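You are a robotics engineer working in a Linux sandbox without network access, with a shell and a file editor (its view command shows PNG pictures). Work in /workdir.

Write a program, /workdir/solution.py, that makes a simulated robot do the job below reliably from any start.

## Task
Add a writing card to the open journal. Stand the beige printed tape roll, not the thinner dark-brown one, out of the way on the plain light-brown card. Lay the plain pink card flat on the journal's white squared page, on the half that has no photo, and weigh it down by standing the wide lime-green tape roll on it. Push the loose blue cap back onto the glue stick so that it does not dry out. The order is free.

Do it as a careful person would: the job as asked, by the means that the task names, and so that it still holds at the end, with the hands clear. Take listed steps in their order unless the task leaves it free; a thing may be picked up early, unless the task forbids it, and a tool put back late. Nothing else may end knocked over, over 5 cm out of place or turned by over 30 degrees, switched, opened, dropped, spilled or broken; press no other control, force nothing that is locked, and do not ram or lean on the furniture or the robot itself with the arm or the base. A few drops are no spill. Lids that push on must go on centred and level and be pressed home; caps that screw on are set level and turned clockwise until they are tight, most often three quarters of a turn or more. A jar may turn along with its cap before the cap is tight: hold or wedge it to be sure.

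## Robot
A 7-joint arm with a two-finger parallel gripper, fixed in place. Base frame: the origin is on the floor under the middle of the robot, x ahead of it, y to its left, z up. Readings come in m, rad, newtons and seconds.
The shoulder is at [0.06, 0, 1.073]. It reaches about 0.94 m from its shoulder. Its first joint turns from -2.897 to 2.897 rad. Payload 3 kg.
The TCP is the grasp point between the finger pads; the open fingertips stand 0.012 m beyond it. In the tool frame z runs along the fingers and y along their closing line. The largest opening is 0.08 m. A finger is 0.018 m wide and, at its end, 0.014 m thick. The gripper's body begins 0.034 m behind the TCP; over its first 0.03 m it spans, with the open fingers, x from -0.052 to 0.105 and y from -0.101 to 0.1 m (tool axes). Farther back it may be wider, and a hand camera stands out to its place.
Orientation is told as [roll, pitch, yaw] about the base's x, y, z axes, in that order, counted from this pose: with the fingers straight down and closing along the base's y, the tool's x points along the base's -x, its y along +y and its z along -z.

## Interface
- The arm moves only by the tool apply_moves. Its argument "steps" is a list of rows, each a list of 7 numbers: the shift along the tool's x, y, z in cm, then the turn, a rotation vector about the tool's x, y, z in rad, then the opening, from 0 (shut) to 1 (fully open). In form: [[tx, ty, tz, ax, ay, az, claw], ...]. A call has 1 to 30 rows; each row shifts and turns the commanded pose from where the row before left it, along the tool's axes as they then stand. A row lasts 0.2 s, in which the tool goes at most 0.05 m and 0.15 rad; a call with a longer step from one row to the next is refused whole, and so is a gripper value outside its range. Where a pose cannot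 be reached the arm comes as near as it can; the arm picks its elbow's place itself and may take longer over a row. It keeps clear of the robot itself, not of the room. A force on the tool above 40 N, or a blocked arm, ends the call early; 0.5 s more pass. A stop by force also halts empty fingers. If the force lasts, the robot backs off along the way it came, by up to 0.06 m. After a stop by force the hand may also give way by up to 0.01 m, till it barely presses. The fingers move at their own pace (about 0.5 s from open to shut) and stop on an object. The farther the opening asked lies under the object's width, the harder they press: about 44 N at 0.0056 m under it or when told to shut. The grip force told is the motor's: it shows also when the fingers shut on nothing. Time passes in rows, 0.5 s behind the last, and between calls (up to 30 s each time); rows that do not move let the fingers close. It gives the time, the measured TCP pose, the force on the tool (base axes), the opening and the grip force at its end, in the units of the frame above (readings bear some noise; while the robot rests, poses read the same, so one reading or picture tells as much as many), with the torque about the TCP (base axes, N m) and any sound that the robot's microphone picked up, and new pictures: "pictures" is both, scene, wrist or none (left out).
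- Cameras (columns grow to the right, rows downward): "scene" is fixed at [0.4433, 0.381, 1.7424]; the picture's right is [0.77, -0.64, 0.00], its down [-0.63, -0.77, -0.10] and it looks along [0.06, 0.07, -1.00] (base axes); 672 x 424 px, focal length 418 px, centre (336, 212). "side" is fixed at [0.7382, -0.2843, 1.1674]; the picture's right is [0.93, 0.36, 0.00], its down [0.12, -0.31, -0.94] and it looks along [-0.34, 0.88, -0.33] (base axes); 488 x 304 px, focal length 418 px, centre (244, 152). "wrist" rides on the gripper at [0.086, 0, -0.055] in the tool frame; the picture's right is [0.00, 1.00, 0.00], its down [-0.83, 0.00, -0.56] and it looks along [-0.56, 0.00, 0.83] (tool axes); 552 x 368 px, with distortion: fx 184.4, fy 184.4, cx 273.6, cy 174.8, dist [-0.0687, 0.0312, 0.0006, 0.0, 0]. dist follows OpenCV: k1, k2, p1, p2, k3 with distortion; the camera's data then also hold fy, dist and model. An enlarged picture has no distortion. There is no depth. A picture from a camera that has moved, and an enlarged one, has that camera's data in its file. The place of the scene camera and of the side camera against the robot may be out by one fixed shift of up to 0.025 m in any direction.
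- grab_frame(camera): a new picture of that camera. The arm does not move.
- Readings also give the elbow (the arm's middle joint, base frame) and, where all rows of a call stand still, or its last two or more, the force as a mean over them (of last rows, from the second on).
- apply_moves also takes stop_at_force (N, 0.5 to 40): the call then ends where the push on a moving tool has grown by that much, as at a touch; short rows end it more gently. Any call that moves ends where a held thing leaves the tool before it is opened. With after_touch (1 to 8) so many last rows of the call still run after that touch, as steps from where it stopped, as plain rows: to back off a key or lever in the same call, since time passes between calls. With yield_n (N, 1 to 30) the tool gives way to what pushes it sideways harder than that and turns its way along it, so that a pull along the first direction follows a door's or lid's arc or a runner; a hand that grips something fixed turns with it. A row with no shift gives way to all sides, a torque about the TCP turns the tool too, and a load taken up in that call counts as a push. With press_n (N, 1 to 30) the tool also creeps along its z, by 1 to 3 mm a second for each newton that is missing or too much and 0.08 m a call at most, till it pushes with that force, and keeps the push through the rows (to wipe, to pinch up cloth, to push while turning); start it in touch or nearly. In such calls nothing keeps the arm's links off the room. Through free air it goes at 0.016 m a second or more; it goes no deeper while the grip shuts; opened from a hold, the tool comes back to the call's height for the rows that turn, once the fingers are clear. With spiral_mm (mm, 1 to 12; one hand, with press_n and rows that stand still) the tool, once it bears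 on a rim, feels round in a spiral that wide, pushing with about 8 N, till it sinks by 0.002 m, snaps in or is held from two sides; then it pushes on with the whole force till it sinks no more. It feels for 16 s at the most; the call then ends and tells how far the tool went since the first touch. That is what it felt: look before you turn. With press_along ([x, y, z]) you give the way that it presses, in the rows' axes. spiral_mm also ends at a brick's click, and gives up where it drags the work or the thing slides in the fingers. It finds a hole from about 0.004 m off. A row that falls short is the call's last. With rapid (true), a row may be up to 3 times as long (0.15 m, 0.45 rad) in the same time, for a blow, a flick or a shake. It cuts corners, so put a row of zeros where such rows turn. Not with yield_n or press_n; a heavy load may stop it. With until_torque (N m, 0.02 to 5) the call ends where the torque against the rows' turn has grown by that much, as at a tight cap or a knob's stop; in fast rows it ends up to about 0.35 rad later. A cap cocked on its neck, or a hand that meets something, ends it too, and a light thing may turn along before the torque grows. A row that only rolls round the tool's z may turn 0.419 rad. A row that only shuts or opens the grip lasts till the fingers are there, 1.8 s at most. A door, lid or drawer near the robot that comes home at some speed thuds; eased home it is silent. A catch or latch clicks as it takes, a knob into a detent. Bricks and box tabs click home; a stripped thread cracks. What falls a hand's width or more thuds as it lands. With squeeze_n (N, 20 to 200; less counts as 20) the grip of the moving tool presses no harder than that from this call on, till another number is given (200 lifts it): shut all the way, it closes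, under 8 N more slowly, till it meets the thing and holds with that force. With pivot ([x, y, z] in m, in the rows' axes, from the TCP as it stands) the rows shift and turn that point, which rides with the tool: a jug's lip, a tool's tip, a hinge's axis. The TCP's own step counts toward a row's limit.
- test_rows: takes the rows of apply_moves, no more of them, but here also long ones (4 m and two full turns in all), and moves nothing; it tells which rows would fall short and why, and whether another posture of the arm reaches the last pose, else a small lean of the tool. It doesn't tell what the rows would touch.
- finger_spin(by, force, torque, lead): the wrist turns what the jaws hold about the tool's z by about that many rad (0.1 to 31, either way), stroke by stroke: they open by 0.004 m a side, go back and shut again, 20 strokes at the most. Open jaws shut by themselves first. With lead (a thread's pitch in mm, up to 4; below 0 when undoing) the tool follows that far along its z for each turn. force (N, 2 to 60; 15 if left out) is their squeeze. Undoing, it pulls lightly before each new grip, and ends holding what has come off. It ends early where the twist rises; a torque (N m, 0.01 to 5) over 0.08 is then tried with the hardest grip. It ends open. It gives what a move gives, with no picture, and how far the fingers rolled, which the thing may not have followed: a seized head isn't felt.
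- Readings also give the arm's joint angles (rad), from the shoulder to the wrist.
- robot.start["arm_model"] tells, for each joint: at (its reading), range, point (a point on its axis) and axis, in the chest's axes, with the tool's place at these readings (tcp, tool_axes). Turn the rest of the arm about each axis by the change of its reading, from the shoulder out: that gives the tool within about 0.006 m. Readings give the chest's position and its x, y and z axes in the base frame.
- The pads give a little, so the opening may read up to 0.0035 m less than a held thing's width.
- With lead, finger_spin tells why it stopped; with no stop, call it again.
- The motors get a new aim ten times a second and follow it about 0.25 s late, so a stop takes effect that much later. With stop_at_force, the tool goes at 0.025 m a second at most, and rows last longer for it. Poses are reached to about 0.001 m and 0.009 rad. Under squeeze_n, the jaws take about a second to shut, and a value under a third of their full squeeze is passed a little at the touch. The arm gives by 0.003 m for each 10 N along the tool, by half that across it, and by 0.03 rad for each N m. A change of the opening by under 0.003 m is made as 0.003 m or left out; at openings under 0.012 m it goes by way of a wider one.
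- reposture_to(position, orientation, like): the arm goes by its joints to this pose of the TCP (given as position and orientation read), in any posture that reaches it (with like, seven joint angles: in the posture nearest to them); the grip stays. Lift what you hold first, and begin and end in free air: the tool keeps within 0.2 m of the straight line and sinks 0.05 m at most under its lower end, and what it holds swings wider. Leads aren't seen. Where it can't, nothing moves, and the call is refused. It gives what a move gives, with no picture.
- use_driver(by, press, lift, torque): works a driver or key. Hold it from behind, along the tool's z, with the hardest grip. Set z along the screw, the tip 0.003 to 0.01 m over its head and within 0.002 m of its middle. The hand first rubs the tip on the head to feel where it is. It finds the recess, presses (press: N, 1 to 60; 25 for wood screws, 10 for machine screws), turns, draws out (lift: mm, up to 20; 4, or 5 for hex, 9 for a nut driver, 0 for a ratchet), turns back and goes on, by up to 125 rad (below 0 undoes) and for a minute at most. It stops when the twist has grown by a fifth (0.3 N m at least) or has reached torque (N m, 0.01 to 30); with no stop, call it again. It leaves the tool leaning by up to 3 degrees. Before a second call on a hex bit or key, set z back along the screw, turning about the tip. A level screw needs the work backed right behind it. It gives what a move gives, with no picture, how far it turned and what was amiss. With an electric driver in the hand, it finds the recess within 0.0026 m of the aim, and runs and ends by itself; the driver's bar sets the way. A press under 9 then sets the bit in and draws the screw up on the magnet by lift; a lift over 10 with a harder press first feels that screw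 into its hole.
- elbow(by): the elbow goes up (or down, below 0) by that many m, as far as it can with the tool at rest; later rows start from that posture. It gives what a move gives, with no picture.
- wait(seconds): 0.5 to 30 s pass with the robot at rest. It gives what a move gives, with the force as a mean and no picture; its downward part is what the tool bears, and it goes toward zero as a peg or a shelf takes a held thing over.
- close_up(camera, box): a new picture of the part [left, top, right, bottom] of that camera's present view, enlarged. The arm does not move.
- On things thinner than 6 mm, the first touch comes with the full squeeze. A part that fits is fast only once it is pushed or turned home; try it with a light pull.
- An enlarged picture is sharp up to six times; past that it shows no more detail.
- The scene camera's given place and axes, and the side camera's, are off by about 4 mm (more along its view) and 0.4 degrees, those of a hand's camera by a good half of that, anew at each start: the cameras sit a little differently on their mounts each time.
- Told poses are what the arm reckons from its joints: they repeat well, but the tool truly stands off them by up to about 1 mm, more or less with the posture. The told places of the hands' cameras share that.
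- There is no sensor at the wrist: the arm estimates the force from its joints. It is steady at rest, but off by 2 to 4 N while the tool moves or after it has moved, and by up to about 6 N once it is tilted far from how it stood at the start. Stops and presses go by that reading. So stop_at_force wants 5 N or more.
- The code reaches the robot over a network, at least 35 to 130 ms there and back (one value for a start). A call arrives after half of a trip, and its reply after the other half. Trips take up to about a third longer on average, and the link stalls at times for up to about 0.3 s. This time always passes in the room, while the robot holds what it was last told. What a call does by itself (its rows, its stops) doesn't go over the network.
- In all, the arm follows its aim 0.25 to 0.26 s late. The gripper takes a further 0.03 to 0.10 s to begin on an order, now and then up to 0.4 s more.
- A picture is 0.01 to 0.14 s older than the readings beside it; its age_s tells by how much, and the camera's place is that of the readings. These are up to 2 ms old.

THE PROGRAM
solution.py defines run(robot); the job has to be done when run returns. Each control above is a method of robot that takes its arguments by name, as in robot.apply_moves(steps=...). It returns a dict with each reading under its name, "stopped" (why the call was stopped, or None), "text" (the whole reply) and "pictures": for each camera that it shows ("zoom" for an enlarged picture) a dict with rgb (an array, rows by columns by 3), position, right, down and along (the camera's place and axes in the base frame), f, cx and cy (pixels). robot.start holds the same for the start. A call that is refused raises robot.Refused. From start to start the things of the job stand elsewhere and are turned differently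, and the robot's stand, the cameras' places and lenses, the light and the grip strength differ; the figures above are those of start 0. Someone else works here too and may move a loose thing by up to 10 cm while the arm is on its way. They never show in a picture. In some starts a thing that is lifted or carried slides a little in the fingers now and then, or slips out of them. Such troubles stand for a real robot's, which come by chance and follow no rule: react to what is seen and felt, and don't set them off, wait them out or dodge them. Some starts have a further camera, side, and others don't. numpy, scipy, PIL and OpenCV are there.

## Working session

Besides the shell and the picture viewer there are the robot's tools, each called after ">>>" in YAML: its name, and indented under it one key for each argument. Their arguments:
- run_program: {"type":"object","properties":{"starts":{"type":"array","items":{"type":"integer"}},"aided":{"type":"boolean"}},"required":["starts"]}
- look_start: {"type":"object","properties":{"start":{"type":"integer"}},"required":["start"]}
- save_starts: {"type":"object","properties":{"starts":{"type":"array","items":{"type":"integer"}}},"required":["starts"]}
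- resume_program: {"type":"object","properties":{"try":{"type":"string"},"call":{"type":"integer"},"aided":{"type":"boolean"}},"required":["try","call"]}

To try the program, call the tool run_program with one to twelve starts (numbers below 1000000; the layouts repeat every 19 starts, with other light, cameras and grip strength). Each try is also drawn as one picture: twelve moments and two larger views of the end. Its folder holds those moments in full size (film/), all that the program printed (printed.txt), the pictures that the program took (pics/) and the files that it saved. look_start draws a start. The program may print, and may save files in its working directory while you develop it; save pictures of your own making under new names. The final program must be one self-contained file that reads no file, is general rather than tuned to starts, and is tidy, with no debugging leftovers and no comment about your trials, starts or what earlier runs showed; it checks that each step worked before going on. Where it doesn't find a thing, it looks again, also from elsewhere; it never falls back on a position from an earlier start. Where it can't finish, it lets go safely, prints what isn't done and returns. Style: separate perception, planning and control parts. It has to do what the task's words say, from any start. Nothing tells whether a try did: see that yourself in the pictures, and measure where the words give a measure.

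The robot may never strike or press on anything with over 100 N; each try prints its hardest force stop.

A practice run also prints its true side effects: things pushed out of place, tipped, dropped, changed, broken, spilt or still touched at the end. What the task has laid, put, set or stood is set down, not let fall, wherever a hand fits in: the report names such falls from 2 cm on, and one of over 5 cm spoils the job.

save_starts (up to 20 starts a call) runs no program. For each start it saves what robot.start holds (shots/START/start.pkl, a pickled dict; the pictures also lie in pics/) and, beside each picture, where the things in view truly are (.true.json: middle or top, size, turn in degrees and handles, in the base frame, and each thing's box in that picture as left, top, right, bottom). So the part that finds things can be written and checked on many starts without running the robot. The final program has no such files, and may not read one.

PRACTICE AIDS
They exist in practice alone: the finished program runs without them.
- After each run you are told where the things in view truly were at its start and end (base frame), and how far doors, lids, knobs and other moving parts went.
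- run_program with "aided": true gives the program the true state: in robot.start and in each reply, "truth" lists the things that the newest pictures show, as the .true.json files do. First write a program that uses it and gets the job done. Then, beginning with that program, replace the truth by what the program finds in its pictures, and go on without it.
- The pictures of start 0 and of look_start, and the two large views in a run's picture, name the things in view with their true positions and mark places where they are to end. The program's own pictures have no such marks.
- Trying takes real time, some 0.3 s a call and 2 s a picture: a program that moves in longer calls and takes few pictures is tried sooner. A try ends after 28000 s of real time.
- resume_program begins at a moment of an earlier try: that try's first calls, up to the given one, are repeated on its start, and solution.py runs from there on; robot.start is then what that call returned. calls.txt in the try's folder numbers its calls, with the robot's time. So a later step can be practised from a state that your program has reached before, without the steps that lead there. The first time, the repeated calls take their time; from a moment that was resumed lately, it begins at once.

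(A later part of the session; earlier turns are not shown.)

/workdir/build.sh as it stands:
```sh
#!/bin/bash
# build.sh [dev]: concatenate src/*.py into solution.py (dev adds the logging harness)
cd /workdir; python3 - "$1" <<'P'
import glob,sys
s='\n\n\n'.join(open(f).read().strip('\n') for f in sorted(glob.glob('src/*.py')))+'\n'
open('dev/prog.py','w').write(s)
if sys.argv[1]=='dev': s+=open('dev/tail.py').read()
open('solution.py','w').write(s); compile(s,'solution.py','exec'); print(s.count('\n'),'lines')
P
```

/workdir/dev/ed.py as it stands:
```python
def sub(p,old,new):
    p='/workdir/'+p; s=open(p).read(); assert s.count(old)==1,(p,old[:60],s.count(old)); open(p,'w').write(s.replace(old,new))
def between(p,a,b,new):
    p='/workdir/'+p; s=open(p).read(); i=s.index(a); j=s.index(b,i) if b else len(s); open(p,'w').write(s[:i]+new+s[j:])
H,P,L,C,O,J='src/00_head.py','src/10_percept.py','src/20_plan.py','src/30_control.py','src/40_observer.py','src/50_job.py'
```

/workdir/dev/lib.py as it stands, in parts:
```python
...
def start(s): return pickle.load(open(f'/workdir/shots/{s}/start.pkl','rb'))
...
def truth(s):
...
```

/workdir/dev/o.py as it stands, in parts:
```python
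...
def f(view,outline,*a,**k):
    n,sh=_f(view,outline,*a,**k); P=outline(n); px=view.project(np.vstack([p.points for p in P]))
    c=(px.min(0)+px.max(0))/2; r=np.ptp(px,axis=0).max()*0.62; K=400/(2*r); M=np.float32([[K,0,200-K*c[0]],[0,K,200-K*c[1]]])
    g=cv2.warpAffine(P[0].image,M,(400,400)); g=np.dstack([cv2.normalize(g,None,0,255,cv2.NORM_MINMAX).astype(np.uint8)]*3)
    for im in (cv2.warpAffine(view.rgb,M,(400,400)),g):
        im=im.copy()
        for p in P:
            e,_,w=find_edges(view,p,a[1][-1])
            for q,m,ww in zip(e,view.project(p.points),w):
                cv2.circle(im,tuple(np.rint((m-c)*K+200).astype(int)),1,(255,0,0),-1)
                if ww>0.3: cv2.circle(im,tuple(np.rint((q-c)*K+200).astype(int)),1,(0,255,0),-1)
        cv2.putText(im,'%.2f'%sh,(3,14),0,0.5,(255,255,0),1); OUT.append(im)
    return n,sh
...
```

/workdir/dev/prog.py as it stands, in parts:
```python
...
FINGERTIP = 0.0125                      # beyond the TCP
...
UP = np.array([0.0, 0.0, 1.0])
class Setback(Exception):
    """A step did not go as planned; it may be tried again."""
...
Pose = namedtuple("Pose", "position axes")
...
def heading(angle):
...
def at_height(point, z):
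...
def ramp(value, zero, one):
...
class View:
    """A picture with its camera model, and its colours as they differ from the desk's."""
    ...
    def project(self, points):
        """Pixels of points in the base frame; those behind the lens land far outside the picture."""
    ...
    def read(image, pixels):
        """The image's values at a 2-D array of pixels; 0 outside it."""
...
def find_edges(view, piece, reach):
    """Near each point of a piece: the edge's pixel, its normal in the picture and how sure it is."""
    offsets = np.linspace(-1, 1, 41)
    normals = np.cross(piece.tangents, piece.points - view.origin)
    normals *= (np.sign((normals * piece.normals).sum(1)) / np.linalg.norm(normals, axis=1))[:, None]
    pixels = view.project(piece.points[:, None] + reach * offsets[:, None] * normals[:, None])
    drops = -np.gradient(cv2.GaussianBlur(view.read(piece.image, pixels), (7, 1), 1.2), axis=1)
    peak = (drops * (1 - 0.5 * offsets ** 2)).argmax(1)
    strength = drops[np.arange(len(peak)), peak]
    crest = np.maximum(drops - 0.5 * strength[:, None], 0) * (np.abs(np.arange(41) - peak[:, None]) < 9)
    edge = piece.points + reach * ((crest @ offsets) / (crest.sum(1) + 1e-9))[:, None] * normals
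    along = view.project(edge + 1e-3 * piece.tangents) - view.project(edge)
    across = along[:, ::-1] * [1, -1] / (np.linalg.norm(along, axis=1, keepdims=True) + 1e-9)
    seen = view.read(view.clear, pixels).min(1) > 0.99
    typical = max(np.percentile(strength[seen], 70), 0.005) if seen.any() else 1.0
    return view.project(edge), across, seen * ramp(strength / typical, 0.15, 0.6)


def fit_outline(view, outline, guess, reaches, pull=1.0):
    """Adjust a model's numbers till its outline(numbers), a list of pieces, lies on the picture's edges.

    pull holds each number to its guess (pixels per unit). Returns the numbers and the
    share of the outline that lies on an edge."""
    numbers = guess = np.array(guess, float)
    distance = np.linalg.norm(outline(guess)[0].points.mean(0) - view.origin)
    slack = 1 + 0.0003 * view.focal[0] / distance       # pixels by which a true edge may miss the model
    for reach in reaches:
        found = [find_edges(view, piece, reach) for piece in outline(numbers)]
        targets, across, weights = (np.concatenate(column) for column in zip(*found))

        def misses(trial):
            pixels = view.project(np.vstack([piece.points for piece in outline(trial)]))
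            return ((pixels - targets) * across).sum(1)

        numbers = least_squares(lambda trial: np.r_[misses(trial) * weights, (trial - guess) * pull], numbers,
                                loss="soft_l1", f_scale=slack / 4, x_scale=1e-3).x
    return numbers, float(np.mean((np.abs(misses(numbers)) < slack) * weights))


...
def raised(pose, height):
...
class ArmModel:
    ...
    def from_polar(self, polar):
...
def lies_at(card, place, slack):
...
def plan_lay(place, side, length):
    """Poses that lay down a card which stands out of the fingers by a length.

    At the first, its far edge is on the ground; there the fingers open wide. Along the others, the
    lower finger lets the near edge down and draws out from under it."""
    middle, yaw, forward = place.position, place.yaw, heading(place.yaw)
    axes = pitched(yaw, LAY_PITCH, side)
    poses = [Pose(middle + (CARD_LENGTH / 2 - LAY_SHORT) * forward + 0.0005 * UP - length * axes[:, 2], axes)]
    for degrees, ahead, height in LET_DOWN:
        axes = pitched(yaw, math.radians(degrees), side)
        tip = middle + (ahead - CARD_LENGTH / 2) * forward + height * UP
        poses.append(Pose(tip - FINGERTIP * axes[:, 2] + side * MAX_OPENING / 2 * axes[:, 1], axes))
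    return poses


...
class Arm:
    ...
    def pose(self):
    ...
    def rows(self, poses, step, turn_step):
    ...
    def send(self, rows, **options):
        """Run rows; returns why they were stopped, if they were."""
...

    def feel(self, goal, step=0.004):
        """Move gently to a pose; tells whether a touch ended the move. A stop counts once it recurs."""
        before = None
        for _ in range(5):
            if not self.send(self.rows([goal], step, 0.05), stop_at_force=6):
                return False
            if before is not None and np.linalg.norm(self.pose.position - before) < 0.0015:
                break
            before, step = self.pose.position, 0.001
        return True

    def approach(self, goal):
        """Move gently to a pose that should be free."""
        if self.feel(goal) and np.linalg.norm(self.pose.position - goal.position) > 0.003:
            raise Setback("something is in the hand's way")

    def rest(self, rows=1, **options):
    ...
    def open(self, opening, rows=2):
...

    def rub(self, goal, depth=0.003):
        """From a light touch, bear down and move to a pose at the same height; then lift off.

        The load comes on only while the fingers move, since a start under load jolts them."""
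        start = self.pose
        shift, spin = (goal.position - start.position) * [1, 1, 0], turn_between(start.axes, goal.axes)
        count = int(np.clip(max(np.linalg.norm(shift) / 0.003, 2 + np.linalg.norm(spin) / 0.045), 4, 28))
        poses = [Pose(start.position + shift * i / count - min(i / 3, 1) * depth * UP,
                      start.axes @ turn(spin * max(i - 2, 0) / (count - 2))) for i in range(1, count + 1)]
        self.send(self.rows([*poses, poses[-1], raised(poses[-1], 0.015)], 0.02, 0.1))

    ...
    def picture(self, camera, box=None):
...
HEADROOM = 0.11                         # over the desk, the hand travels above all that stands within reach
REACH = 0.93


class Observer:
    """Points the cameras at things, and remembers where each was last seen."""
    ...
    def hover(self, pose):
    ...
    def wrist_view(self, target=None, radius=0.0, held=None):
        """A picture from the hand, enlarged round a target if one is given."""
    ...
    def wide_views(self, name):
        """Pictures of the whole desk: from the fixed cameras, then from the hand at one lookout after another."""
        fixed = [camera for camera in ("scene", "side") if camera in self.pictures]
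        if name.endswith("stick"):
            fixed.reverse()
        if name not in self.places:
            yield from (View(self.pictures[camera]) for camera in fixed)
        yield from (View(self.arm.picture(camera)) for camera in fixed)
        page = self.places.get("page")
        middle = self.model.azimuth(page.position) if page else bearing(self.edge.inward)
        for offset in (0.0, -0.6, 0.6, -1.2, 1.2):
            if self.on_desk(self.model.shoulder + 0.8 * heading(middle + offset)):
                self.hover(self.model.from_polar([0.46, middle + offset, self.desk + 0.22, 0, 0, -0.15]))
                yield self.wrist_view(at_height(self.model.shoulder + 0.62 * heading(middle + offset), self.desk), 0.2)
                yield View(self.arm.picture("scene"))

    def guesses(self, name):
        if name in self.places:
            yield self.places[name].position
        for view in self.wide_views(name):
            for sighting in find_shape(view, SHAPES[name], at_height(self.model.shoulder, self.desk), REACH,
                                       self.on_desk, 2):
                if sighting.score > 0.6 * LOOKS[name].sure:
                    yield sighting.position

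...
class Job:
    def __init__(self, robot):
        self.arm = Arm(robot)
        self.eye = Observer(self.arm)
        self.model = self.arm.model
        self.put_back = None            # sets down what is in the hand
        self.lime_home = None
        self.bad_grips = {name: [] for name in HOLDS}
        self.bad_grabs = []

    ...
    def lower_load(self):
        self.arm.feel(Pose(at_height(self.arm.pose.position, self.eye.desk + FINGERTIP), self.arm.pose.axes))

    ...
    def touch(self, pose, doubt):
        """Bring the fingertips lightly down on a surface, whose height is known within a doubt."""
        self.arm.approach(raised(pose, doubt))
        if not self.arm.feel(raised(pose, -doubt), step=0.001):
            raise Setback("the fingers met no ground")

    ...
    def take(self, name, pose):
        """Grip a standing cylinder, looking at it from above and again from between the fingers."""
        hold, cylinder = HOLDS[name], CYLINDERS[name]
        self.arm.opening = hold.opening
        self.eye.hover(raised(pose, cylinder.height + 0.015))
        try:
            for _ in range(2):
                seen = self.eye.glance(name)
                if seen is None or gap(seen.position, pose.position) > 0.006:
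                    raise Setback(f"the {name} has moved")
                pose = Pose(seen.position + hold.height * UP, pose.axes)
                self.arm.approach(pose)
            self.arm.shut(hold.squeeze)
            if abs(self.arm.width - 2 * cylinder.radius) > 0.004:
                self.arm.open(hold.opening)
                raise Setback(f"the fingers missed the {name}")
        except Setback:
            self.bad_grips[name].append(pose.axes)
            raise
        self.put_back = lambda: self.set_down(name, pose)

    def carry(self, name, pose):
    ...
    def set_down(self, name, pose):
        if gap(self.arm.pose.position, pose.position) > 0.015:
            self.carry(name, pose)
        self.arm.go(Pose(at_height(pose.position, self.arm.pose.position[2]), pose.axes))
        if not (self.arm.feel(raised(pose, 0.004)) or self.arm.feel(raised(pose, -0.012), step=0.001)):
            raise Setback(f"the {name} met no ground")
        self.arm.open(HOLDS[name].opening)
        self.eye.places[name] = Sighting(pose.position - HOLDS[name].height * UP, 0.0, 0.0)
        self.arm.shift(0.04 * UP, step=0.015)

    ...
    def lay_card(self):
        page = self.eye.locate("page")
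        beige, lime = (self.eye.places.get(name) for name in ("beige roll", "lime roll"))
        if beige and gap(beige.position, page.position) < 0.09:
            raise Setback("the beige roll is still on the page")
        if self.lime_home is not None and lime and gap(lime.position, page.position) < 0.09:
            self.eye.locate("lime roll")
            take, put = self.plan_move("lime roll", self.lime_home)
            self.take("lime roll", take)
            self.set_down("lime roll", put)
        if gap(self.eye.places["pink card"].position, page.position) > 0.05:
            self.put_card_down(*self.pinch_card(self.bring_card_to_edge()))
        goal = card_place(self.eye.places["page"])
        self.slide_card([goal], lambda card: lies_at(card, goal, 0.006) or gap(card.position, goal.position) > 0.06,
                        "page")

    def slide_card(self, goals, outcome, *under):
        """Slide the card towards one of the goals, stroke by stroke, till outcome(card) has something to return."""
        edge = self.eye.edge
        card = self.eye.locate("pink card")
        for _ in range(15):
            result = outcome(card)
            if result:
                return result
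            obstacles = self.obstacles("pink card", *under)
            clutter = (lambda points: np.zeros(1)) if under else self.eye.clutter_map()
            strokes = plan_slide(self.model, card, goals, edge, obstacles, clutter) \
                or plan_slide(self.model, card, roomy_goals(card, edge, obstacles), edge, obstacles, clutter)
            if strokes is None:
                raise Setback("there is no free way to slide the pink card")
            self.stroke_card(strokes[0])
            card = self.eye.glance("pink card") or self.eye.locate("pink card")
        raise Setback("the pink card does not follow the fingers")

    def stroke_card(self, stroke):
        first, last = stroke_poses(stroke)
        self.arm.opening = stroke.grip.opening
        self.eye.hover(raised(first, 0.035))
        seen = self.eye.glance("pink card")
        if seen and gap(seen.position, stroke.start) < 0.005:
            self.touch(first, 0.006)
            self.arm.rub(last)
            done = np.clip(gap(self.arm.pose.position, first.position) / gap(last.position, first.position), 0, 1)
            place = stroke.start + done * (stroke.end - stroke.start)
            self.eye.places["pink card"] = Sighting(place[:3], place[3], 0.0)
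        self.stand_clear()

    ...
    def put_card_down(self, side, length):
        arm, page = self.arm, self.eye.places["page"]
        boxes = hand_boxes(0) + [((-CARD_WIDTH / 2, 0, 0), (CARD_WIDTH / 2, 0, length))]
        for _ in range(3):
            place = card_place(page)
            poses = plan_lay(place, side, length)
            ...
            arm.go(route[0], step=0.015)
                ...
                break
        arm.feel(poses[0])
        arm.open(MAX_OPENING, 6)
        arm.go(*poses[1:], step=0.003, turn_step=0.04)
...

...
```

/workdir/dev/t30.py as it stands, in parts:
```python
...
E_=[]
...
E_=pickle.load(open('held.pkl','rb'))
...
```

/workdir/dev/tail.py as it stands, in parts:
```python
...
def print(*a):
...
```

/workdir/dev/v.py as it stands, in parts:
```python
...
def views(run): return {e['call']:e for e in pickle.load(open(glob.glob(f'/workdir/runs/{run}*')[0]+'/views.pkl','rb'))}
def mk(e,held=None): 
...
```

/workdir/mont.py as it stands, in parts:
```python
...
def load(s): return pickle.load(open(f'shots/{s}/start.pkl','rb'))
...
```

View /workdir/view/out.png

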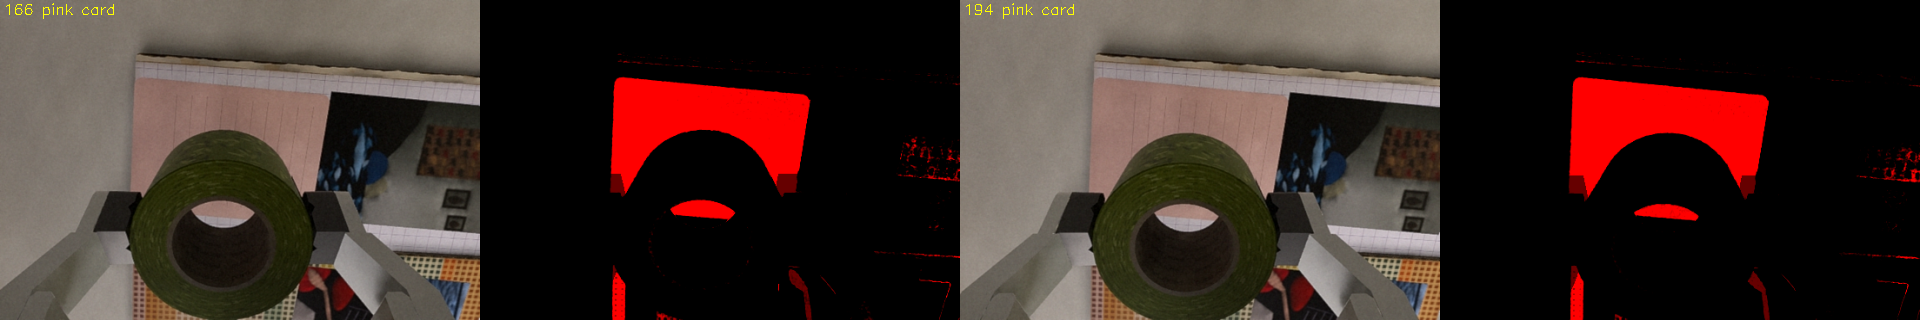

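```bash
cd /workdir && python3 - <<'E'
import glob,re
for f in sorted(glob.glob('runs/02[1-7]_*/log.txt')):
    Ls=open(f).read().split('\n')
    for i,l in enumerate(Ls):
        if 'slipped' in l:
            ctx=[x for x in Ls[:i] if re.match(r'(take|carry|set_down|pinch_card|put_card_down|cap_stick)',x)][-1]
            prev=[x for x in Ls[:i] if x.startswith('  #') and 'appl' in x][-1]
            tr=[x.strip() for x in Ls[max(0,i-4):i+8] if 'TRUE' in x]
            print(f[5:17],ctx,'|',prev.strip()[:70],'|',tr[-2:])
E
cat dev/t30.py
```

```text
021_start9/l carry cap | #204 apply 7  t 331.2 [0.5649, 0.268, 0.8651] F [0.2, 0.1, -0.1] w 0.0 | []
022_start103 carry beige roll | #45 apply 2  t 63.4 [0.6456, -0.4791, 0.7985] F [-0.3, -0.4, -0.9] w 0 | []
022_start103 carry beige roll | #63 apply 9  t 84.8 [0.483, -0.3369, 0.7973] F [-1.5, -0.8, -1.1] w 0. | ['TRUE vintage l [0.647, -0.477, 0.793] -174.0 0', 'TRUE vintage l [0.548, -0.393, 0.762] -173.0 0']
022_start103 carry lime roll | #171 apply 3  t 232.8 [0.6807, -0.2087, 0.8046] F [-0.2, 0.6, -2.1] w  | []
026_start200 carry beige roll | #45 apply 2  t 63.3 [0.4806, 0.6806, 0.7991] F [-0.7, -0.1, 0.1] w 0.0 | []
026_start204 carry cap | #147 apply 6  t 200.6 [0.3437, -0.5687, 0.87] F [-0.6, -0.1, -1.0] w 0 | ['TRUE glue cap [0.439, -0.56, 0.862] -90.0 1', 'TRUE glue cap [0.391, -0.567, 0.764] -62.0 0']
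027_start210 carry cap | #209 apply 5  t 279.2 [0.6613, 0.4911, 0.8804] F [1.1, -2.9, -1.7] w 0 | ['TRUE glue cap [0.495, 0.464, 0.763] -14.0 90', 'TRUE glue cap [0.493, 0.467, 0.763] -12.0 90']
027_start210 carry cap | #293 apply 16  t 383.9 [0.5423, 0.4615, 0.8911] F [0.3, -2.9, -2.8] w  | ['TRUE glue cap [0.498, 0.464, 0.883] -39.0 90', 'TRUE glue cap [0.569, 0.433, 0.763] -11.0 89']
027_start210 carry cap | #329 apply 28  t 433.9 [0.7237, 0.401, 0.8914] F [0.2, -1.6, -2.2] w 0 | ['TRUE glue cap [0.572, 0.332, 0.764] -92.0 89', 'TRUE glue cap [0.567, 0.421, 0.763] -107.0 90']
027_start210 carry cap | #403 apply 21  t 533.2 [0.6228, 0.4179, 0.8918] F [-1.1, -1.3, -2.6] w | ['TRUE glue cap [0.713, 0.372, 0.77] 102.0 23', 'TRUE glue cap [0.718, 0.344, 0.763] -129.0 90']
027_start217 put_card_down | #108 apply 14  t 157.5 [0.3806, -0.5261, 0.8451] F [-0.6, -1.0, -3.1]  | ['TRUE pink jour [0.401, -0.517, 0.75] 87.0 0']
027_start218 carry lime roll | #275 apply 4  t 498.9 [0.4184, 0.7581, 0.8236] F [-1.5, -0.1, -0.1] w  | []
027_start218 carry lime roll | #415 apply 30  t 770.8 [0.456, 0.7218, 0.826] F [-1.1, 0.8, 0.0] w 0.0 | ['TRUE wide lime [0.42, 0.756, 0.816] 111.0 1', 'TRUE wide lime [0.441, 0.741, 0.769] 74.0 7']
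import prog,glob,re,pickle,os
from v import *
E_=[]
if not os.path.exists('held.pkl'):
    for run in sorted(os.path.basename(p) for p in glob.glob('../runs/02[1267]*')):
        log=open(f'../runs/{run}/log.txt').read().split('\n'); V=views(run); last=0; n=0
        for i,l in enumerate(log):
            m=re.match(r'  #(\d+) apply',l)
            if m: last=int(m.group(1))
            if 'held cap' in l and (n<1 or run.endswith('210') and n<3) and last+1 in V: V[last+1]['error']=V[last+2]['error']; E_.append((run,last+1,V[last+1])); n+=1
    pickle.dump(E_,open('held.pkl','wb'))
E_=pickle.load(open('held.pkl','rb'))
def fit2(view,frame,rtop=0.0119,free=False,span=115):
    blue,cap=-(view.red+view.yellow),CYLINDERS['cap']
    def moved(n): return Pose(frame.position+frame.axes@n[:3],frame.axes@turn([0,n[3],0]))
    ring=arcs([1.0],[0],-span,span,25)
    def outline(n):
        front=facing(view,moved(n))
        return [rim_piece(blue,front,CAP_RIMS[0],0,-1),framed_piece(view.light,front,(rtop+n[4])*ring+cap.height*UP,ring,np.cross(UP,ring))]
    n,sh=prog.fit_outline(view,outline,np.zeros(5),(0.005,0.003,0.0015,0.001),np.array([700,1,300,30,1 if free else 1e6]))
    return n,sh
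if __name__=='__main__':
  for run,c,e in E_:
    P=Pose(*e['pose']); v=View(e['pic'],P.axes@e['error']); fr=Pose(P.position-0.02*UP,turn((bearing(P.axes[:,1])-math.pi/2)*UP))
    f,sh=fit_cap(v,fr,True); o=(f.position-fr.position)@fr.axes*1000
    n,s2=fit2(v,fr); n3,s3=fit2(v,fr,free=True); t=e['truth'].get('glue cap')
    print(run[-3:],c,'old %5.1f %4.1f %5.1f s%.2f'%(*o,sh),'| new %5.1f %4.1f %5.1f t%4.1f s%.2f'%(*n[:3]*1000,math.degrees(n[3]),s2),'| free %5.1f %5.1f t%4.1f r%.2f'%(n3[0]*1000,n3[2]*1000,math.degrees(n3[3]),n3[4]*1000),'| true z %.1f t%d'%((t['centre'][2]-0.014-fr.position[2])*1000,t['tilt']))
```

```bash
cd /workdir && PYTHONPATH=dev python3 - <<'E'
from ed import *
# A: share over the visible part
sub(P,'''    """Near each point of a piece: the edge's pixel, its normal in the picture and how sure it is."""''',
 '''    """Near each point of a piece: the edge's pixel, its normal in the picture, its sureness; whether it is in view."""''')
sub(P,"return view.project(edge), across, seen * ramp(strength / typical, 0.15, 0.6)","return view.project(edge), across, seen * ramp(strength / typical, 0.15, 0.6), seen")
sub(P,"    share of the outline that lies on an edge.\"\"\"","    share of the visible outline that lies on an edge.\"\"\"")
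sub(P,"targets, across, weights = (np","targets, across, weights, seen = (np")
sub(P,"return numbers, float(np.mean((np.abs(misses(numbers)) < slack) * weights))",
      "return numbers, float(weights @ (np.abs(misses(numbers)) < slack) / max(seen.sum(), 0.5 * len(seen)))")
# B: gentle
between(C,"    def feel(self","    def approach",'''    def feel(self, goal, step=0.004):
        """Move gently to a pose; tells whether a touch ended the move. A stop counts once it recurs."""
        before = None
        for _ in range(5):
            if not self.send(self.rows([goal], step, 0.05), stop_at_force=6 if step > 0.001 else 5):
                return False
            if before is not None and np.linalg.norm(self.pose.position - before) < 0.0015:
                break
            before, step = self.pose.position, min(step, 0.001)
        return True

    def ease(self, goal):
        """Creep to a pose, so slowly that a touch on the way stays light enough for paper."""
        return self.feel(goal, step=0.0004)

''')
sub(C,"def rub(self, goal, depth=0.003):","def rub(self, goal, depth):")
sub(J,"self.arm.feel(Pose(at_height(self.arm.pose.position, self.eye.desk + FINGERTIP), self.arm.pose.axes))",
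      "self.arm.ease(Pose(at_height(self.arm.pose.position, self.eye.desk + FINGERTIP), self.arm.pose.axes))")
sub(J,"if not self.arm.feel(raised(pose, -doubt), step=0.001):","if not self.arm.ease(raised(pose, -doubt)):")
sub(J,'''        if not (self.arm.feel(raised(pose, 0.004)) or self.arm.feel(raised(pose, -0.012), step=0.001)):
            raise Setback(f"the {name} met no ground")
''','''        if not self.arm.feel(raised(pose, 0.018)):
            self.arm.ease(raised(pose, self.grip_error - 0.0005))
''')
sub(J,'''        self.put_back = lambda: self.set_down(name, pose)
''','''        self.grip_error = self.arm.pose.position[2] - pose.position[2]
        self.put_back = lambda: self.set_down(name, pose)
''')
sub(J,'''        self.lime_home = None
''','''        self.grip_error = 0.0           # by how much it is held higher than planned
        self.lime_home = None
''')
sub(J,"self.stroke_card(strokes[0])","self.stroke_card(strokes[0], 0.002 if under else 0.003)")
sub(J,"def stroke_card(self, stroke):","def stroke_card(self, stroke, depth):")
sub(J,"self.arm.rub(last)","self.arm.rub(last, depth)")
sub(J,"lies_at(card, goal, 0.006) or","lies_at(card, goal, 0.008) or")
sub(J,"        arm.feel(poses[0])\n","        if not arm.feel(raised(poses[0], 0.008)):\n            arm.ease(poses[0])\n")
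sub(L,"+ 0.0005 * UP - length","+ 0.001 * UP - length")
# E: lookouts
between(O,"        for offset in (0.0, -0.6","    def guesses",'''        for offset, radius in LOOKOUTS:
            target = at_height(self.model.shoulder + (radius + 0.1) * heading(middle + offset), self.desk)
            if (target - self.edge.point) @ self.edge.inward > -0.1:
                self.hover(self.model.from_polar([radius, middle + offset, self.desk + 0.2, 0, 0, -0.1]))
                yield self.wrist_view(target, 0.2)
                if radius == LOOKOUTS[0][1]:
                    yield View(self.arm.picture("scene"))

''')
sub(O,'''REACH = 0.93
''','''REACH = 0.93
LOOKOUTS = [(offset, 0.68) for offset in (0.0, -0.4, -0.8, -1.2, 0.4, 0.8, 1.2)] \\
    + [(offset, 0.45) for offset in (1.1, 0.55, 0.0, -0.55, -1.1)]      # bearing from the journal's, and radius
''')
sub('dev/o.py','e,_,w=find','e,_,w,_=find')
E
./build.sh dev; cd dev; python3 - <<'E'
from lib import *
import json
from prog import *
for s in range(19):
    st=pickle.load(open(f'/workdir/shots/{s}/start.pkl','rb'))
    T={}
    for f in glob.glob(f'/workdir/shots/{s}/**/*.true.json',recursive=True):
        d=json.load(open(f)); d=d if isinstance(d,list) else d.get('things',d)
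        for t in d: T[t['name']]=t.get('centre',t.get('top'))
    az=lambda p:math.atan2(p[1],p[0]-0.06); pg=az(T['squared page lower half'])
    print(s,' '.join('%s %.2f/%5.2f'%(k[:5],math.hypot(T[k][0]-.06,T[k][1]),az(T[k])-pg) for k in ('glue stick','glue cap','pink journalling card','kraft journalling card','wide lime tape roll') if k in T))
E
```

```text
1620 lines
0 glue  0.78/-0.58 pink  0.48/-0.31 kraft 0.56/-0.00 wide  0.75/ 0.33
1 glue  0.80/-0.53 pink  0.45/-0.21 kraft 0.57/ 0.05 wide  0.75/ 0.33
2 glue  0.79/-0.71 pink  0.51/-0.49 kraft 0.39/-0.19 wide  0.66/ 0.35
3 glue  0.72/-0.82 pink  0.44/-0.02 kraft 0.46/ 0.34 wide  0.81/ 0.33
4 glue  0.73/-0.63 glue  0.77/-0.35 pink  0.56/-0.22 kraft 0.53/ 0.02 wide  0.75/ 0.33
5 glue  0.64/-0.64 pink  0.51/-0.22 kraft 0.52/ 0.12 wide  0.74/ 0.34
6 glue  0.68/-0.59 pink  0.40/-0.25 kraft 0.44/ 0.04 wide  0.64/ 0.37
7 glue  0.64/-0.61 pink  0.61/-0.42 kraft 0.45/-0.17 wide  0.66/ 0.35
8 glue  0.65/-0.59 pink  0.57/-0.37 kraft 0.47/ 0.00 wide  0.66/ 0.35
9 glue  0.58/-0.92 glue  0.57/-0.32 pink  0.41/ 0.05 kraft 0.49/ 0.41 wide  0.84/ 0.32
10 glue  0.61/-0.48 pink  0.50/-0.27 kraft 0.51/ 0.07 wide  0.75/ 0.33
11 glue  0.72/-0.69 glue  0.74/-0.37 pink  0.48/-0.18 kraft 0.48/ 0.09 wide  0.74/ 0.34
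12 glue  0.59/-0.44 pink  0.51/-0.13 kraft 0.49/ 0.06 wide  0.74/ 0.34
13 glue  0.55/-0.36 glue  0.71/-0.39 pink  0.42/-0.40 kraft 0.43/ 0.05 wide  0.68/ 0.36
14 glue  0.59/-0.69 glue  0.68/-0.41 pink  0.38/-0.29 kraft 0.45/ 0.03 wide  0.63/ 0.39
15 glue  0.60/-0.42 pink  0.42/-0.30 kraft 0.42/ 0.04 wide  0.73/ 0.35
16 glue  0.73/-0.61 glue  0.74/-0.37 pink  0.45/-0.26 kraft 0.42/ 0.01 wide  0.74/ 0.34
17 glue  0.79/-0.65 pink  0.50/-0.48 kraft 0.42/-0.13 wide  0.66/ 0.35
18 glue  0.78/-0.63 pink  0.57/-0.18 kraft 0.54/ 0.06 wide  0.74/ 0.34
```

```bash
cd /workdir && grep -v '^  #[0-9]* apply' runs/027_start218/log.txt | awk '/#41[0-9]/{f=1} f' | head -40;  grep -v '^  #[0-9]* apply' runs/027_start210/log.txt | awk '/#20[0-9]/{f=1} f' | head -50
```

```text
  #411 SEE lime roll [0.4201 0.7567 0.7504] 53.1 score 0.78 err [0.1 0.7]
carry lime roll
   TRUE wide lime [0.42, 0.756, 0.816] 111.0 1
   TRUE wide lime [0.441, 0.741, 0.769] 74.0 7
PRINT Setback: it slipped out of the fingers
recover
locate lime roll
  #419 SEE lime roll [0.4429 0.7441 0.7504] -127.7 score 0.68 err [1.9 3.1]
locate pink card
  #421 SEE pink card [0.5807 0.5514 0.7544] 45.3 score 1.00 err [ 0.7 -0.6]
locate lime roll
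  #423 SEE lime roll [0.441  0.7458 0.7504] -118.0 score 0.68 err [-0.   4.8]
plan_move lime roll
  -> [array([ 0.84,  1.1 ,  0.78,  3.  , -0.06, -0.4 ]), array([ 0.76,  0.81,  0.78, -1.5 ,  0.4 ,  0.03])]
take lime roll
  #426 SEE lime roll [0.4379 0.7409 0.7504] 53.3 score 0.59 err [-3.1 -0.1]
  #428 SEE lime roll [0.439  0.7391 0.7504] 53.3 score 0.59 err [-2.  -1.9]
   TRUE wide lime [0.441, 0.741, 0.77] 75.0 4
carry lime roll
   TRUE wide lime [0.441, 0.741, 0.817] 75.0 3
   TRUE wide lime [0.543, 0.616, 0.82] -116.0 32
   TRUE wide lime [0.579, 0.553, 0.82] 161.0 3
  #434 SEE pink card None r 0.02 0.2
PRINT Setback: the pink card has moved
recover
set_down lime roll
carry lime roll
   TRUE wide lime [0.492, 0.685, 0.818] -5.0 29
   TRUE wide lime [0.441, 0.743, 0.816] 77.0 1
   TRUE wide lime [0.441, 0.742, 0.772] 77.0 1
   TRUE wide lime [0.44, 0.743, 0.769] 77.0 7
locate beige roll
  #447 SEE beige roll [0.229  0.4581 0.7504] -112.7 score 0.41 err [1.  0.1]
  #448 SEE brown card [0.2287 0.4578 0.7504] 163.3 score 1.00 err [ 0.7 -0.2]
locate pink card
  #450 SEE pink card [0.5799 0.5517 0.7544] 45.2 score 1.00 err [-0.1 -0.3]
  #451 SEE page [0.5801 0.551  0.7504] 46.9 score 0.66 err [0.1 0. ]
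locate lime roll
  #453 SEE lime roll [0.4401 0.7452 0.7504] -117.3 score 0.76 err [0.1 2.2]
  #455 SEE capped stick [ 0.6394 -0.0612  0.7504] 173.4 score 0.96 err [1.4 0.8]
  #201 SEE glue stick [0.7587 0.3874 0.7507] -150.5 score 0.93 err [1.7 0.4]
   TRUE glue cap [0.761, 0.388, 0.857] -10.0 1
  held cap [-4.3104  0.7357  3.6986] tilt -0.8 share 0.61 ('err', array([-3.4065, -1.8395,  4.6972]), 1)
  #204 SEE glue stick [0.7589 0.3874 0.7507] -150.5 score 0.93 err [1.9 0.4]
  -> [0.763  0.3888 0.832 ]
   TRUE glue cap [0.761, 0.389, 0.845] -11.0 2
   TRUE glue cap [0.761, 0.389, 0.86] -11.0 3
PRINT Setback: the cap catches on the stick's tip
recover
set_down cap
carry cap
   TRUE glue cap [0.761, 0.388, 0.874] -11.0 3
   TRUE glue cap [0.495, 0.464, 0.763] -14.0 90
PRINT Setback: it slipped out of the fingers
   TRUE glue cap [0.493, 0.467, 0.763] -12.0 90
cap_stick
locate glue stick
  #213 SEE glue stick [0.7593 0.3864 0.7507] -152.8 score 0.91 err [ 2.3 -0.6]
locate cap
  #215 SEE cap None r 0.035 []
  #216 SEE cap None r 0.13 0.12
  #219 SEE cap [0.498  0.4743 0.7507] -139.6 score 0.53 err [5.  7.3]
  #221 SEE cap None r 0.035 0.53
  #222 SEE cap [0.4946 0.4663 0.7507] -132.8 score 0.54 err [ 1.6 -0.7]
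plan_move cap glue stick
  -> [array([ 0.64,  0.82,  0.77,  0.  , -0.  , -0.1 ]), array([ 0.8 ,  0.5 ,  0.84,  0.  , -0.  , -0.1 ])]
take cap
  #225 SEE cap [0.4936 0.4659 0.7507] -133.2 score 0.67 err [ 0.6 -1.1]
  #227 SEE cap [0.4831 0.4675 0.7507] -132.4 score 0.52 err [-9.9  0.5]
PRINT Setback: the cap has moved
recover
cap_stick
locate glue stick
  #231 SEE glue stick [0.7594 0.3871 0.7507] -150.9 score 0.91 err [2.4 0.1]
locate cap
  #233 SEE cap [0.4941 0.4667 0.7507] -136.2 score 0.55 err [ 1.1 -0.3]
plan_move cap glue stick
  -> [array([ 0.64,  0.82,  0.77,  1.5 ,  0.1 , -0.01]), array([ 0.8 ,  0.51,  0.84,  0.  , -0.  , -0.1 ])]
take cap
  #236 SEE cap [0.5021 0.4656 0.7507] -47.6 score 0.58 err [ 9.1 -1.4]
PRINT Setback: the cap has moved
recover
cap_stick
locate glue stick
  #240 SEE glue stick [0.7587 0.3876 0.7507] -151.2 score 0.91 err [1.7 0.6]
locate cap
  #242 SEE cap [0.4943 0.4654 0.7507] -127.5 score 0.60 err [ 1.3 -1.6]
plan_move cap glue stick
  -> [array([ 0.64,  0.82,  0.77, -1.5 , -0.1 , -0.01]), array([ 0.8 ,  0.51,  0.84,  0.  , -0.  , -0.1 ])]
take cap
```

```bash
cd /workdir/dev && python3 - <<'E'
from v import *
V=views('027_start210'); ims=[]
for c,e in V.items():
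    if c>214 and e.get('name')=='cap' and len(ims)<24:
        t=e['truth']['glue cap']; v=mk(e); px=v.project(np.array(t['centre']))
        r=0.03*v.focal[0]/np.linalg.norm(np.array(t['centre'])-v.origin); K=240/(2*r)
        if not (0<px[0]<552 and 0<px[1]<368): continue
        M=np.float32([[K,0,120-K*px[0]],[0,K,120-K*px[1]]]); im=cv2.warpAffine(e['pic']['rgb'],M,(240,240)); cv2.putText(im,'%d t%d'%(c,t['tilt']),(3,14),0,0.5,(255,255,0),1); ims.append(im)
while len(ims)%8: ims.append(0*ims[0])
Image.fromarray(np.vstack([np.hstack(ims[i:i+8]) for i in range(0,len(ims),8)])).save('/workdir/view/out.png')
print(t)
E
```

```text
{'name': 'glue cap', 'centre': [0.567, 0.421, 0.763], 'size': [0.026, 0.027, 0.028], 'yaw': -107.0, 'tilt': 90, 'foot_top_z': [0.746, 0.779]}
```

View /workdir/view/out.png

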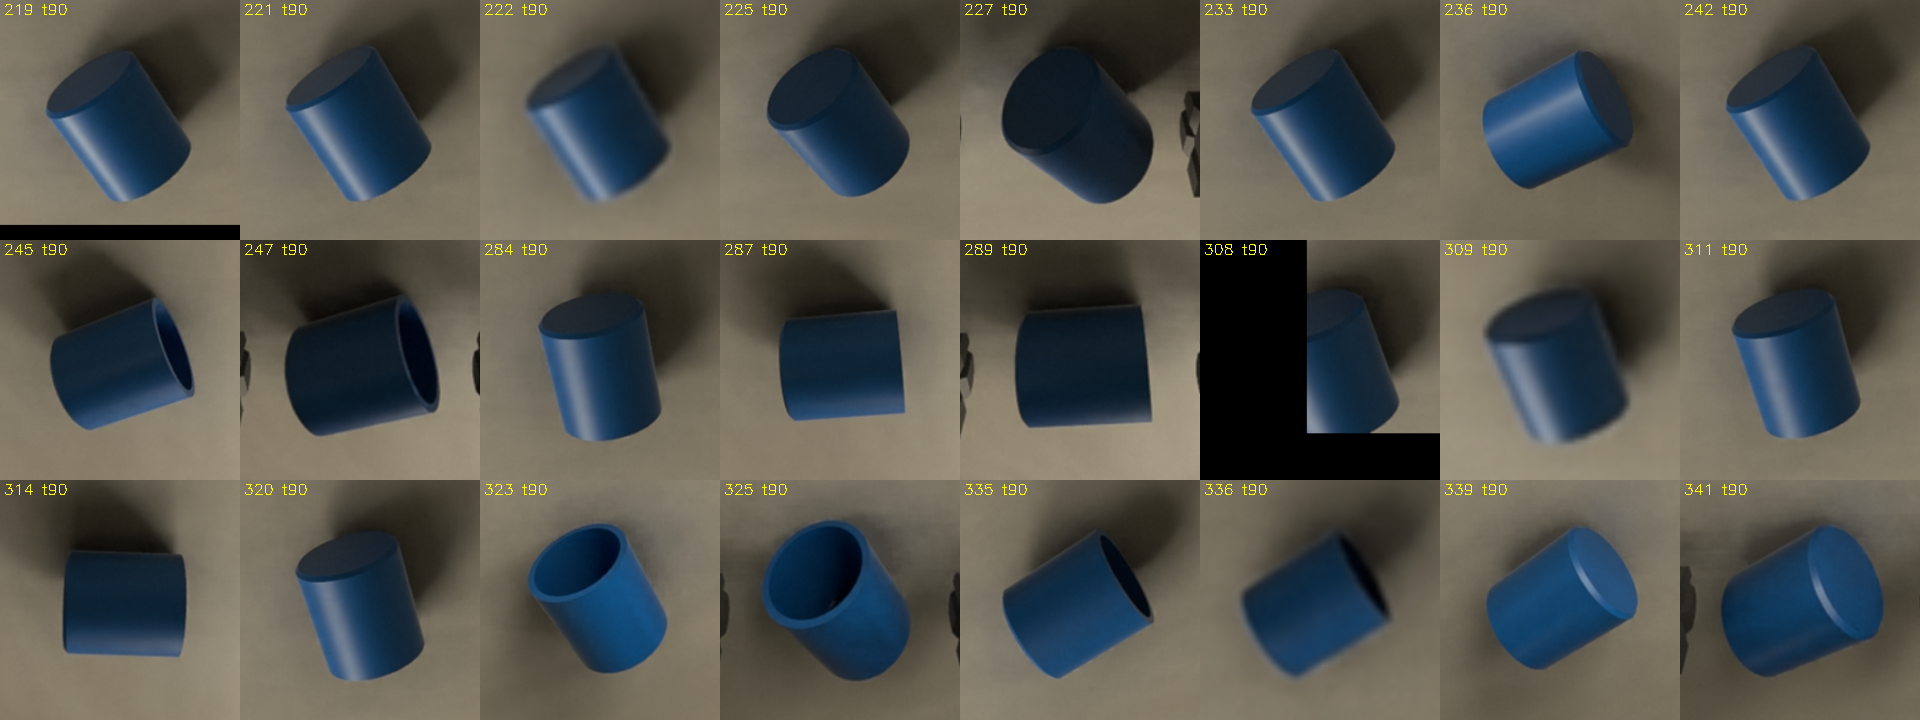

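```bash
cd /workdir/dev && python3 t30.py; python3 - <<'E'
from t30 import *
ims=[]
for run,c,e in E_:
    im=cv2.resize(e['pic']['rgb'],(270,180),interpolation=cv2.INTER_AREA); cv2.putText(im,run[-3:]+' %d'%c,(3,14),0,0.5,(255,255,0),1); ims.append(im)
while len(ims)%7: ims.append(0*ims[0])
Image.fromarray(np.vstack([np.hstack(ims[i:i+7]) for i in range(0,len(ims),7)])).save('/workdir/view/out.png')
E
```

```text
rt7 173 old   0.6 -0.5  -0.6 s0.70 | new   0.9 -0.7  -0.9 t-0.5 s0.79 | free   0.8  -0.7 t-0.8 r-0.04 | true z -1.1 t0
rt9 221 old   1.4 -0.4  -1.1 s0.88 | new   1.2 -0.3  -0.8 t-0.7 s0.77 | free   1.1  -0.6 t-0.9 r-0.04 | true z -0.4 t0
100 170 old   2.4  1.3  -0.2 s0.94 | new   0.2  1.4   2.5 t-1.9 s0.71 | free   4.9  -4.5 t 8.4 r2.29 | true z 0.2 t0
103 215 old  -0.5  1.5  -1.0 s0.97 | new  -0.7  1.4  -0.8 t 0.6 s0.80 | free  -1.0  -0.5 t 0.1 r-0.10 | true z 0.4 t0
107 164 old   1.2 -0.4  -0.8 s0.87 | new  -0.9 -0.3   1.7 t-1.3 s0.67 | free   1.7  -2.4 t 5.0 r1.55 | true z -1.0 t0
108 295 old   1.2  0.5  -1.0 s0.99 | new  -1.1  0.6   1.8 t-2.2 s0.65 | free   3.3  -4.7 t 7.3 r1.96 | true z -0.2 t0
200 170 old   0.7 -0.3  -0.8 s0.74 | new  -0.5 -0.4   0.4 t-1.5 s0.81 | free  -0.5   0.5 t-1.7 r-0.02 | true z -0.4 t0
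201 148 old   2.5  0.1   0.2 s0.91 | new   2.5  0.2   0.1 t 0.4 s0.74 | free   2.2   0.5 t-0.2 r-0.11 | true z 0.8 t0
202 176 old   0.5  0.3  -0.7 s0.94 | new  -4.5  0.6   5.4 t-5.9 s0.60 | free   1.1  -2.3 t 5.2 r1.77 | true z -0.4 t0
204 167 old   1.9 -1.4  -1.1 s0.89 | new   2.1 -1.6  -1.3 t 0.2 s0.76 | free   1.6  -0.6 t-0.9 r-0.16 | true z -0.5 t0
205 155 old  -1.2  0.3  -0.0 s0.88 | new  -3.2  0.4   2.0 t-1.1 s0.65 | free   0.0  -3.0 t 6.6 r1.77 | true z 0.1 t0
206 151 old  -0.6  1.0  -0.6 s0.97 | new  -1.7  1.0   0.7 t-0.3 s0.77 | free  -1.4  -0.1 t 2.1 r0.99 | true z -0.7 t0
207 160 old  -4.7  0.2   4.9 s0.57 | new  -0.3  0.3   0.4 t 0.1 s0.78 | free  -0.4   0.6 t-0.4 r-0.09 | true z -0.1 t0
208 158 old   0.6 -1.7  -1.3 s0.95 | new   0.5 -1.7  -1.2 t 0.7 s0.78 | free   0.0  -0.6 t-0.2 r-0.15 | true z -1.2 t0
203 157 old   1.3  0.9  -1.0 s0.93 | new  -9.0  0.4  10.9 t-11.5 s0.54 | free   3.8  -5.2 t 8.5 r2.23 | true z -1.1 t0
209 149 old   0.8  0.5  -1.0 s0.81 | new   0.1  0.5  -0.3 t 0.1 s0.76 | free  -0.2   0.1 t-0.3 r-0.01 | true z -0.3 t0
210 164 old  -1.9  0.1   2.6 s0.66 | new  -0.4 -0.0   0.9 t-1.7 s0.79 | free  -0.6   1.1 t-2.2 r-0.09 | true z -0.6 t1
210 167 old  -5.3  0.2   5.0 s0.60 | new  -0.3  0.1   0.8 t-1.2 s0.79 | free  -0.6   1.1 t-1.8 r-0.10 | true z -0.6 t0
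210 170 old  -2.2 -0.2   2.0 s0.70 | new  -0.2 -0.3   0.3 t-1.6 s0.80 | free  -0.4   0.6 t-2.1 r-0.08 | true z -0.5 t1
211 150 old   1.6 -0.4  -0.2 s0.97 | new   1.6 -0.5  -0.3 t 0.3 s0.83 | free   1.3   0.1 t-0.6 r-0.13 | true z -0.5 t0
213 168 old   0.2 -0.2  -0.5 s0.95 | new  -0.3 -0.4   0.0 t-0.1 s0.77 | free  -0.4   0.2 t-0.3 r-0.03 | true z 0.0 t0
214 162 old   0.0  1.2   0.1 s0.97 | new   0.1  1.1  -0.2 t 0.3 s0.79 | free  -0.4   0.6 t-0.8 r-0.15 | true z 0.3 t1
215 170 old   1.4  0.1  -2.0 s0.93 | new  -0.1  0.2  -0.1 t-1.8 s0.75 | free   0.9  -1.6 t 0.7 r0.52 | true z -1.7 t0
216 377 old   1.6  0.5  -0.1 s0.97 | new   0.0  0.5   1.7 t-1.4 s0.72 | free   3.8  -4.0 t 8.1 r2.27 | true z 0.4 t0
217 222 old  -0.1  0.6  -0.3 s0.96 | new  -0.1  0.7  -0.5 t 0.3 s0.79 | free  -0.2  -0.2 t-0.1 r-0.07 | true z 0.7 t0
218 293 old   0.3  0.2  -0.7 s0.98 | new  -2.2  0.4   2.6 t-2.6 s0.76 | free   0.7  -1.7 t 3.4 r1.31 | true z -0.3 t0
219 154 old   1.3  1.0   0.3 s0.79 | new   1.2  1.1   0.2 t 0.4 s0.74 | free   0.9   0.7 t-0.4 r-0.14 | true z 0.9 t0
```

View /workdir/view/out.png

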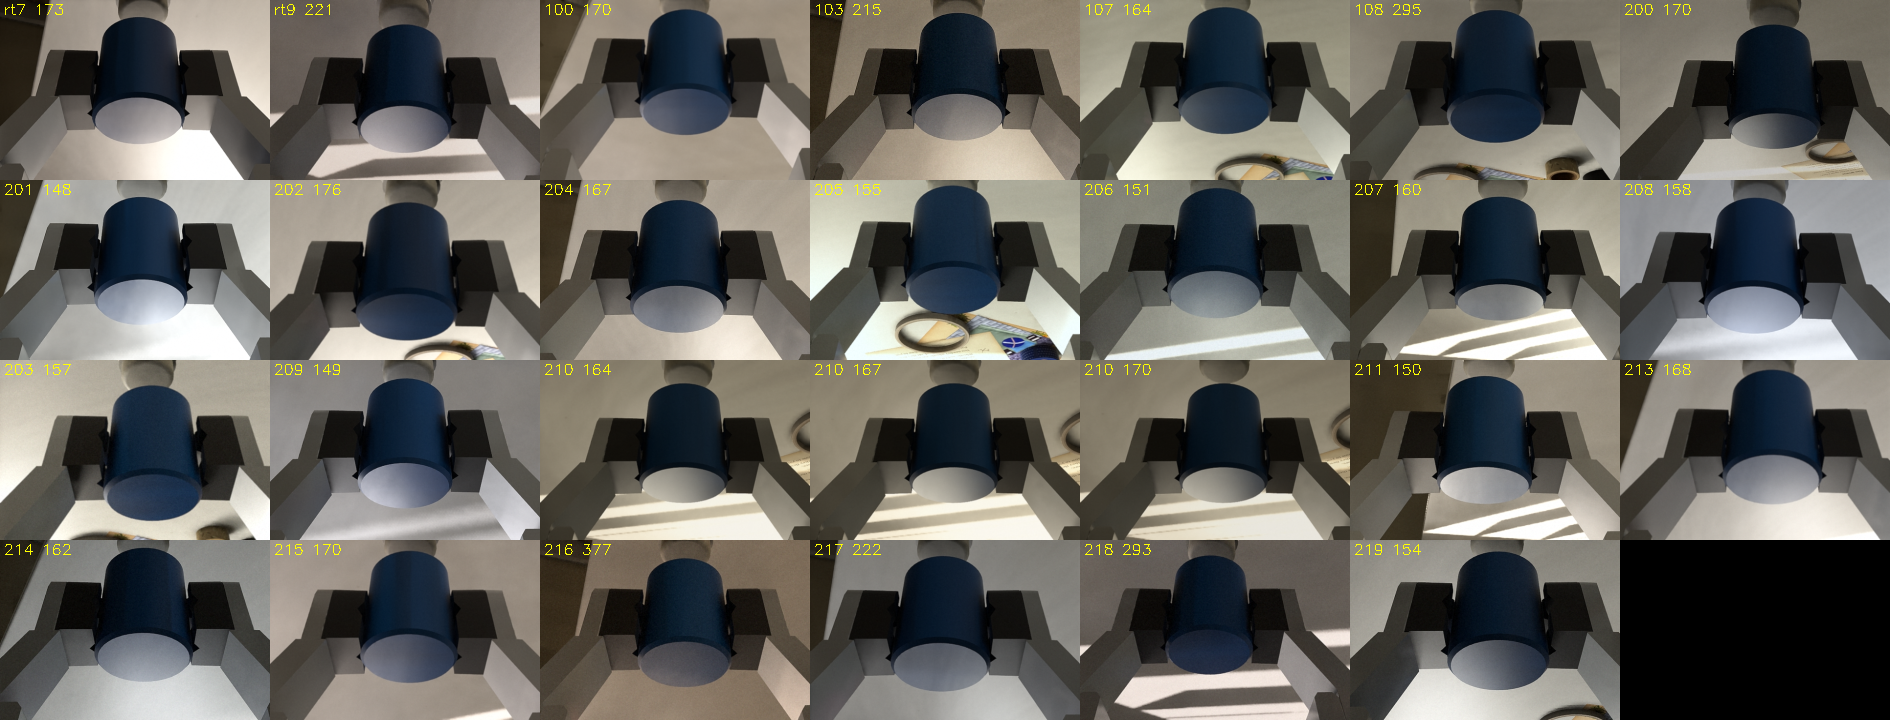

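```bash
cd /workdir && python3 - <<'E'
import glob,re,ast
import numpy as np
H={'beige':(0.019,0.0125,'vintage'),'lime':(0.025,0.016,'wide lime'),'cap':(0.02,0.014,'glue cap')}
for f in sorted(glob.glob('runs/02[1-7]_*/log.txt')):
    Ls=open(f).read().split('\n'); cur=None; out=[]; pend=None
    for l in Ls:
        m=re.match(r'carry (\w+)',l)
        if m: cur=m.group(1)
        if re.match(r'(locate|recover|cap_stick|take)',l): cur=None
        m=re.match(r'   TRUE (.{9}|glue cap) (\[.*\]) (\S+) (\S+)',l)
        if m and cur and m.group(1).startswith(H[cur][2][:7]): pend=(ast.literal_eval(m.group(2)),float(m.group(4)))
        m=re.match(r'  #\d+ apply.* t [\d.]+ (\[.*?\]) F.* w ([\d.]+)',l)
        if m:
            if pend and cur and float(m.group(2))>0.02 and pend[1]<20:
                p=ast.literal_eval(m.group(1)); dz=(p[2]-pend[0][2]-(H[cur][0]-H[cur][1]))*1000; dxy=np.hypot(p[0]-pend[0][0],p[1]-pend[0][1])*1000
                if abs(dz)>2 or dxy>3 or pend[1]>2: out.append('%s dz%.0f xy%.0f t%.0f'%(cur,dz,dxy,pend[1]))
            pend=None
    print(f[5:17],out[:8])
E
```

```text
021_start7/l ['lime dz-2 xy1 t1']
021_start9/l ['lime dz-3 xy3 t0', 'lime dz-3 xy3 t1', 'lime dz-3 xy4 t0', 'lime dz-3 xy3 t1']
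022_start100 ['lime dz0 xy3 t0']
022_start103 []
022_start107 ['beige dz0 xy3 t0', 'beige dz1 xy3 t0', 'beige dz-0 xy4 t0']
022_start108 []
026_start200 []
026_start201 ['cap dz-1 xy3 t0', 'cap dz-1 xy3 t0', 'cap dz-0 xy3 t2']
026_start202 []
026_start204 []
026_start205 []
026_start206 []
026_start207 []
026_start208 []
027_start203 []
027_start209 []
027_start210 ['cap dz0 xy1 t3', 'cap dz0 xy2 t3']
027_start211 []
027_start212 []
027_start213 []
027_start214 []
027_start215 ['cap dz2 xy1 t0']
027_start216 []
027_start217 []
027_start218 ['lime dz-2 xy3 t3', 'lime dz-2 xy3 t3', 'lime dz-1 xy4 t1', 'lime dz-0 xy4 t1', 'lime dz2 xy4 t7', 'lime dz-0 xy2 t3', 'lime dz0 xy4 t1', 'lime dz0 xy3 t1']
027_start219 []
```

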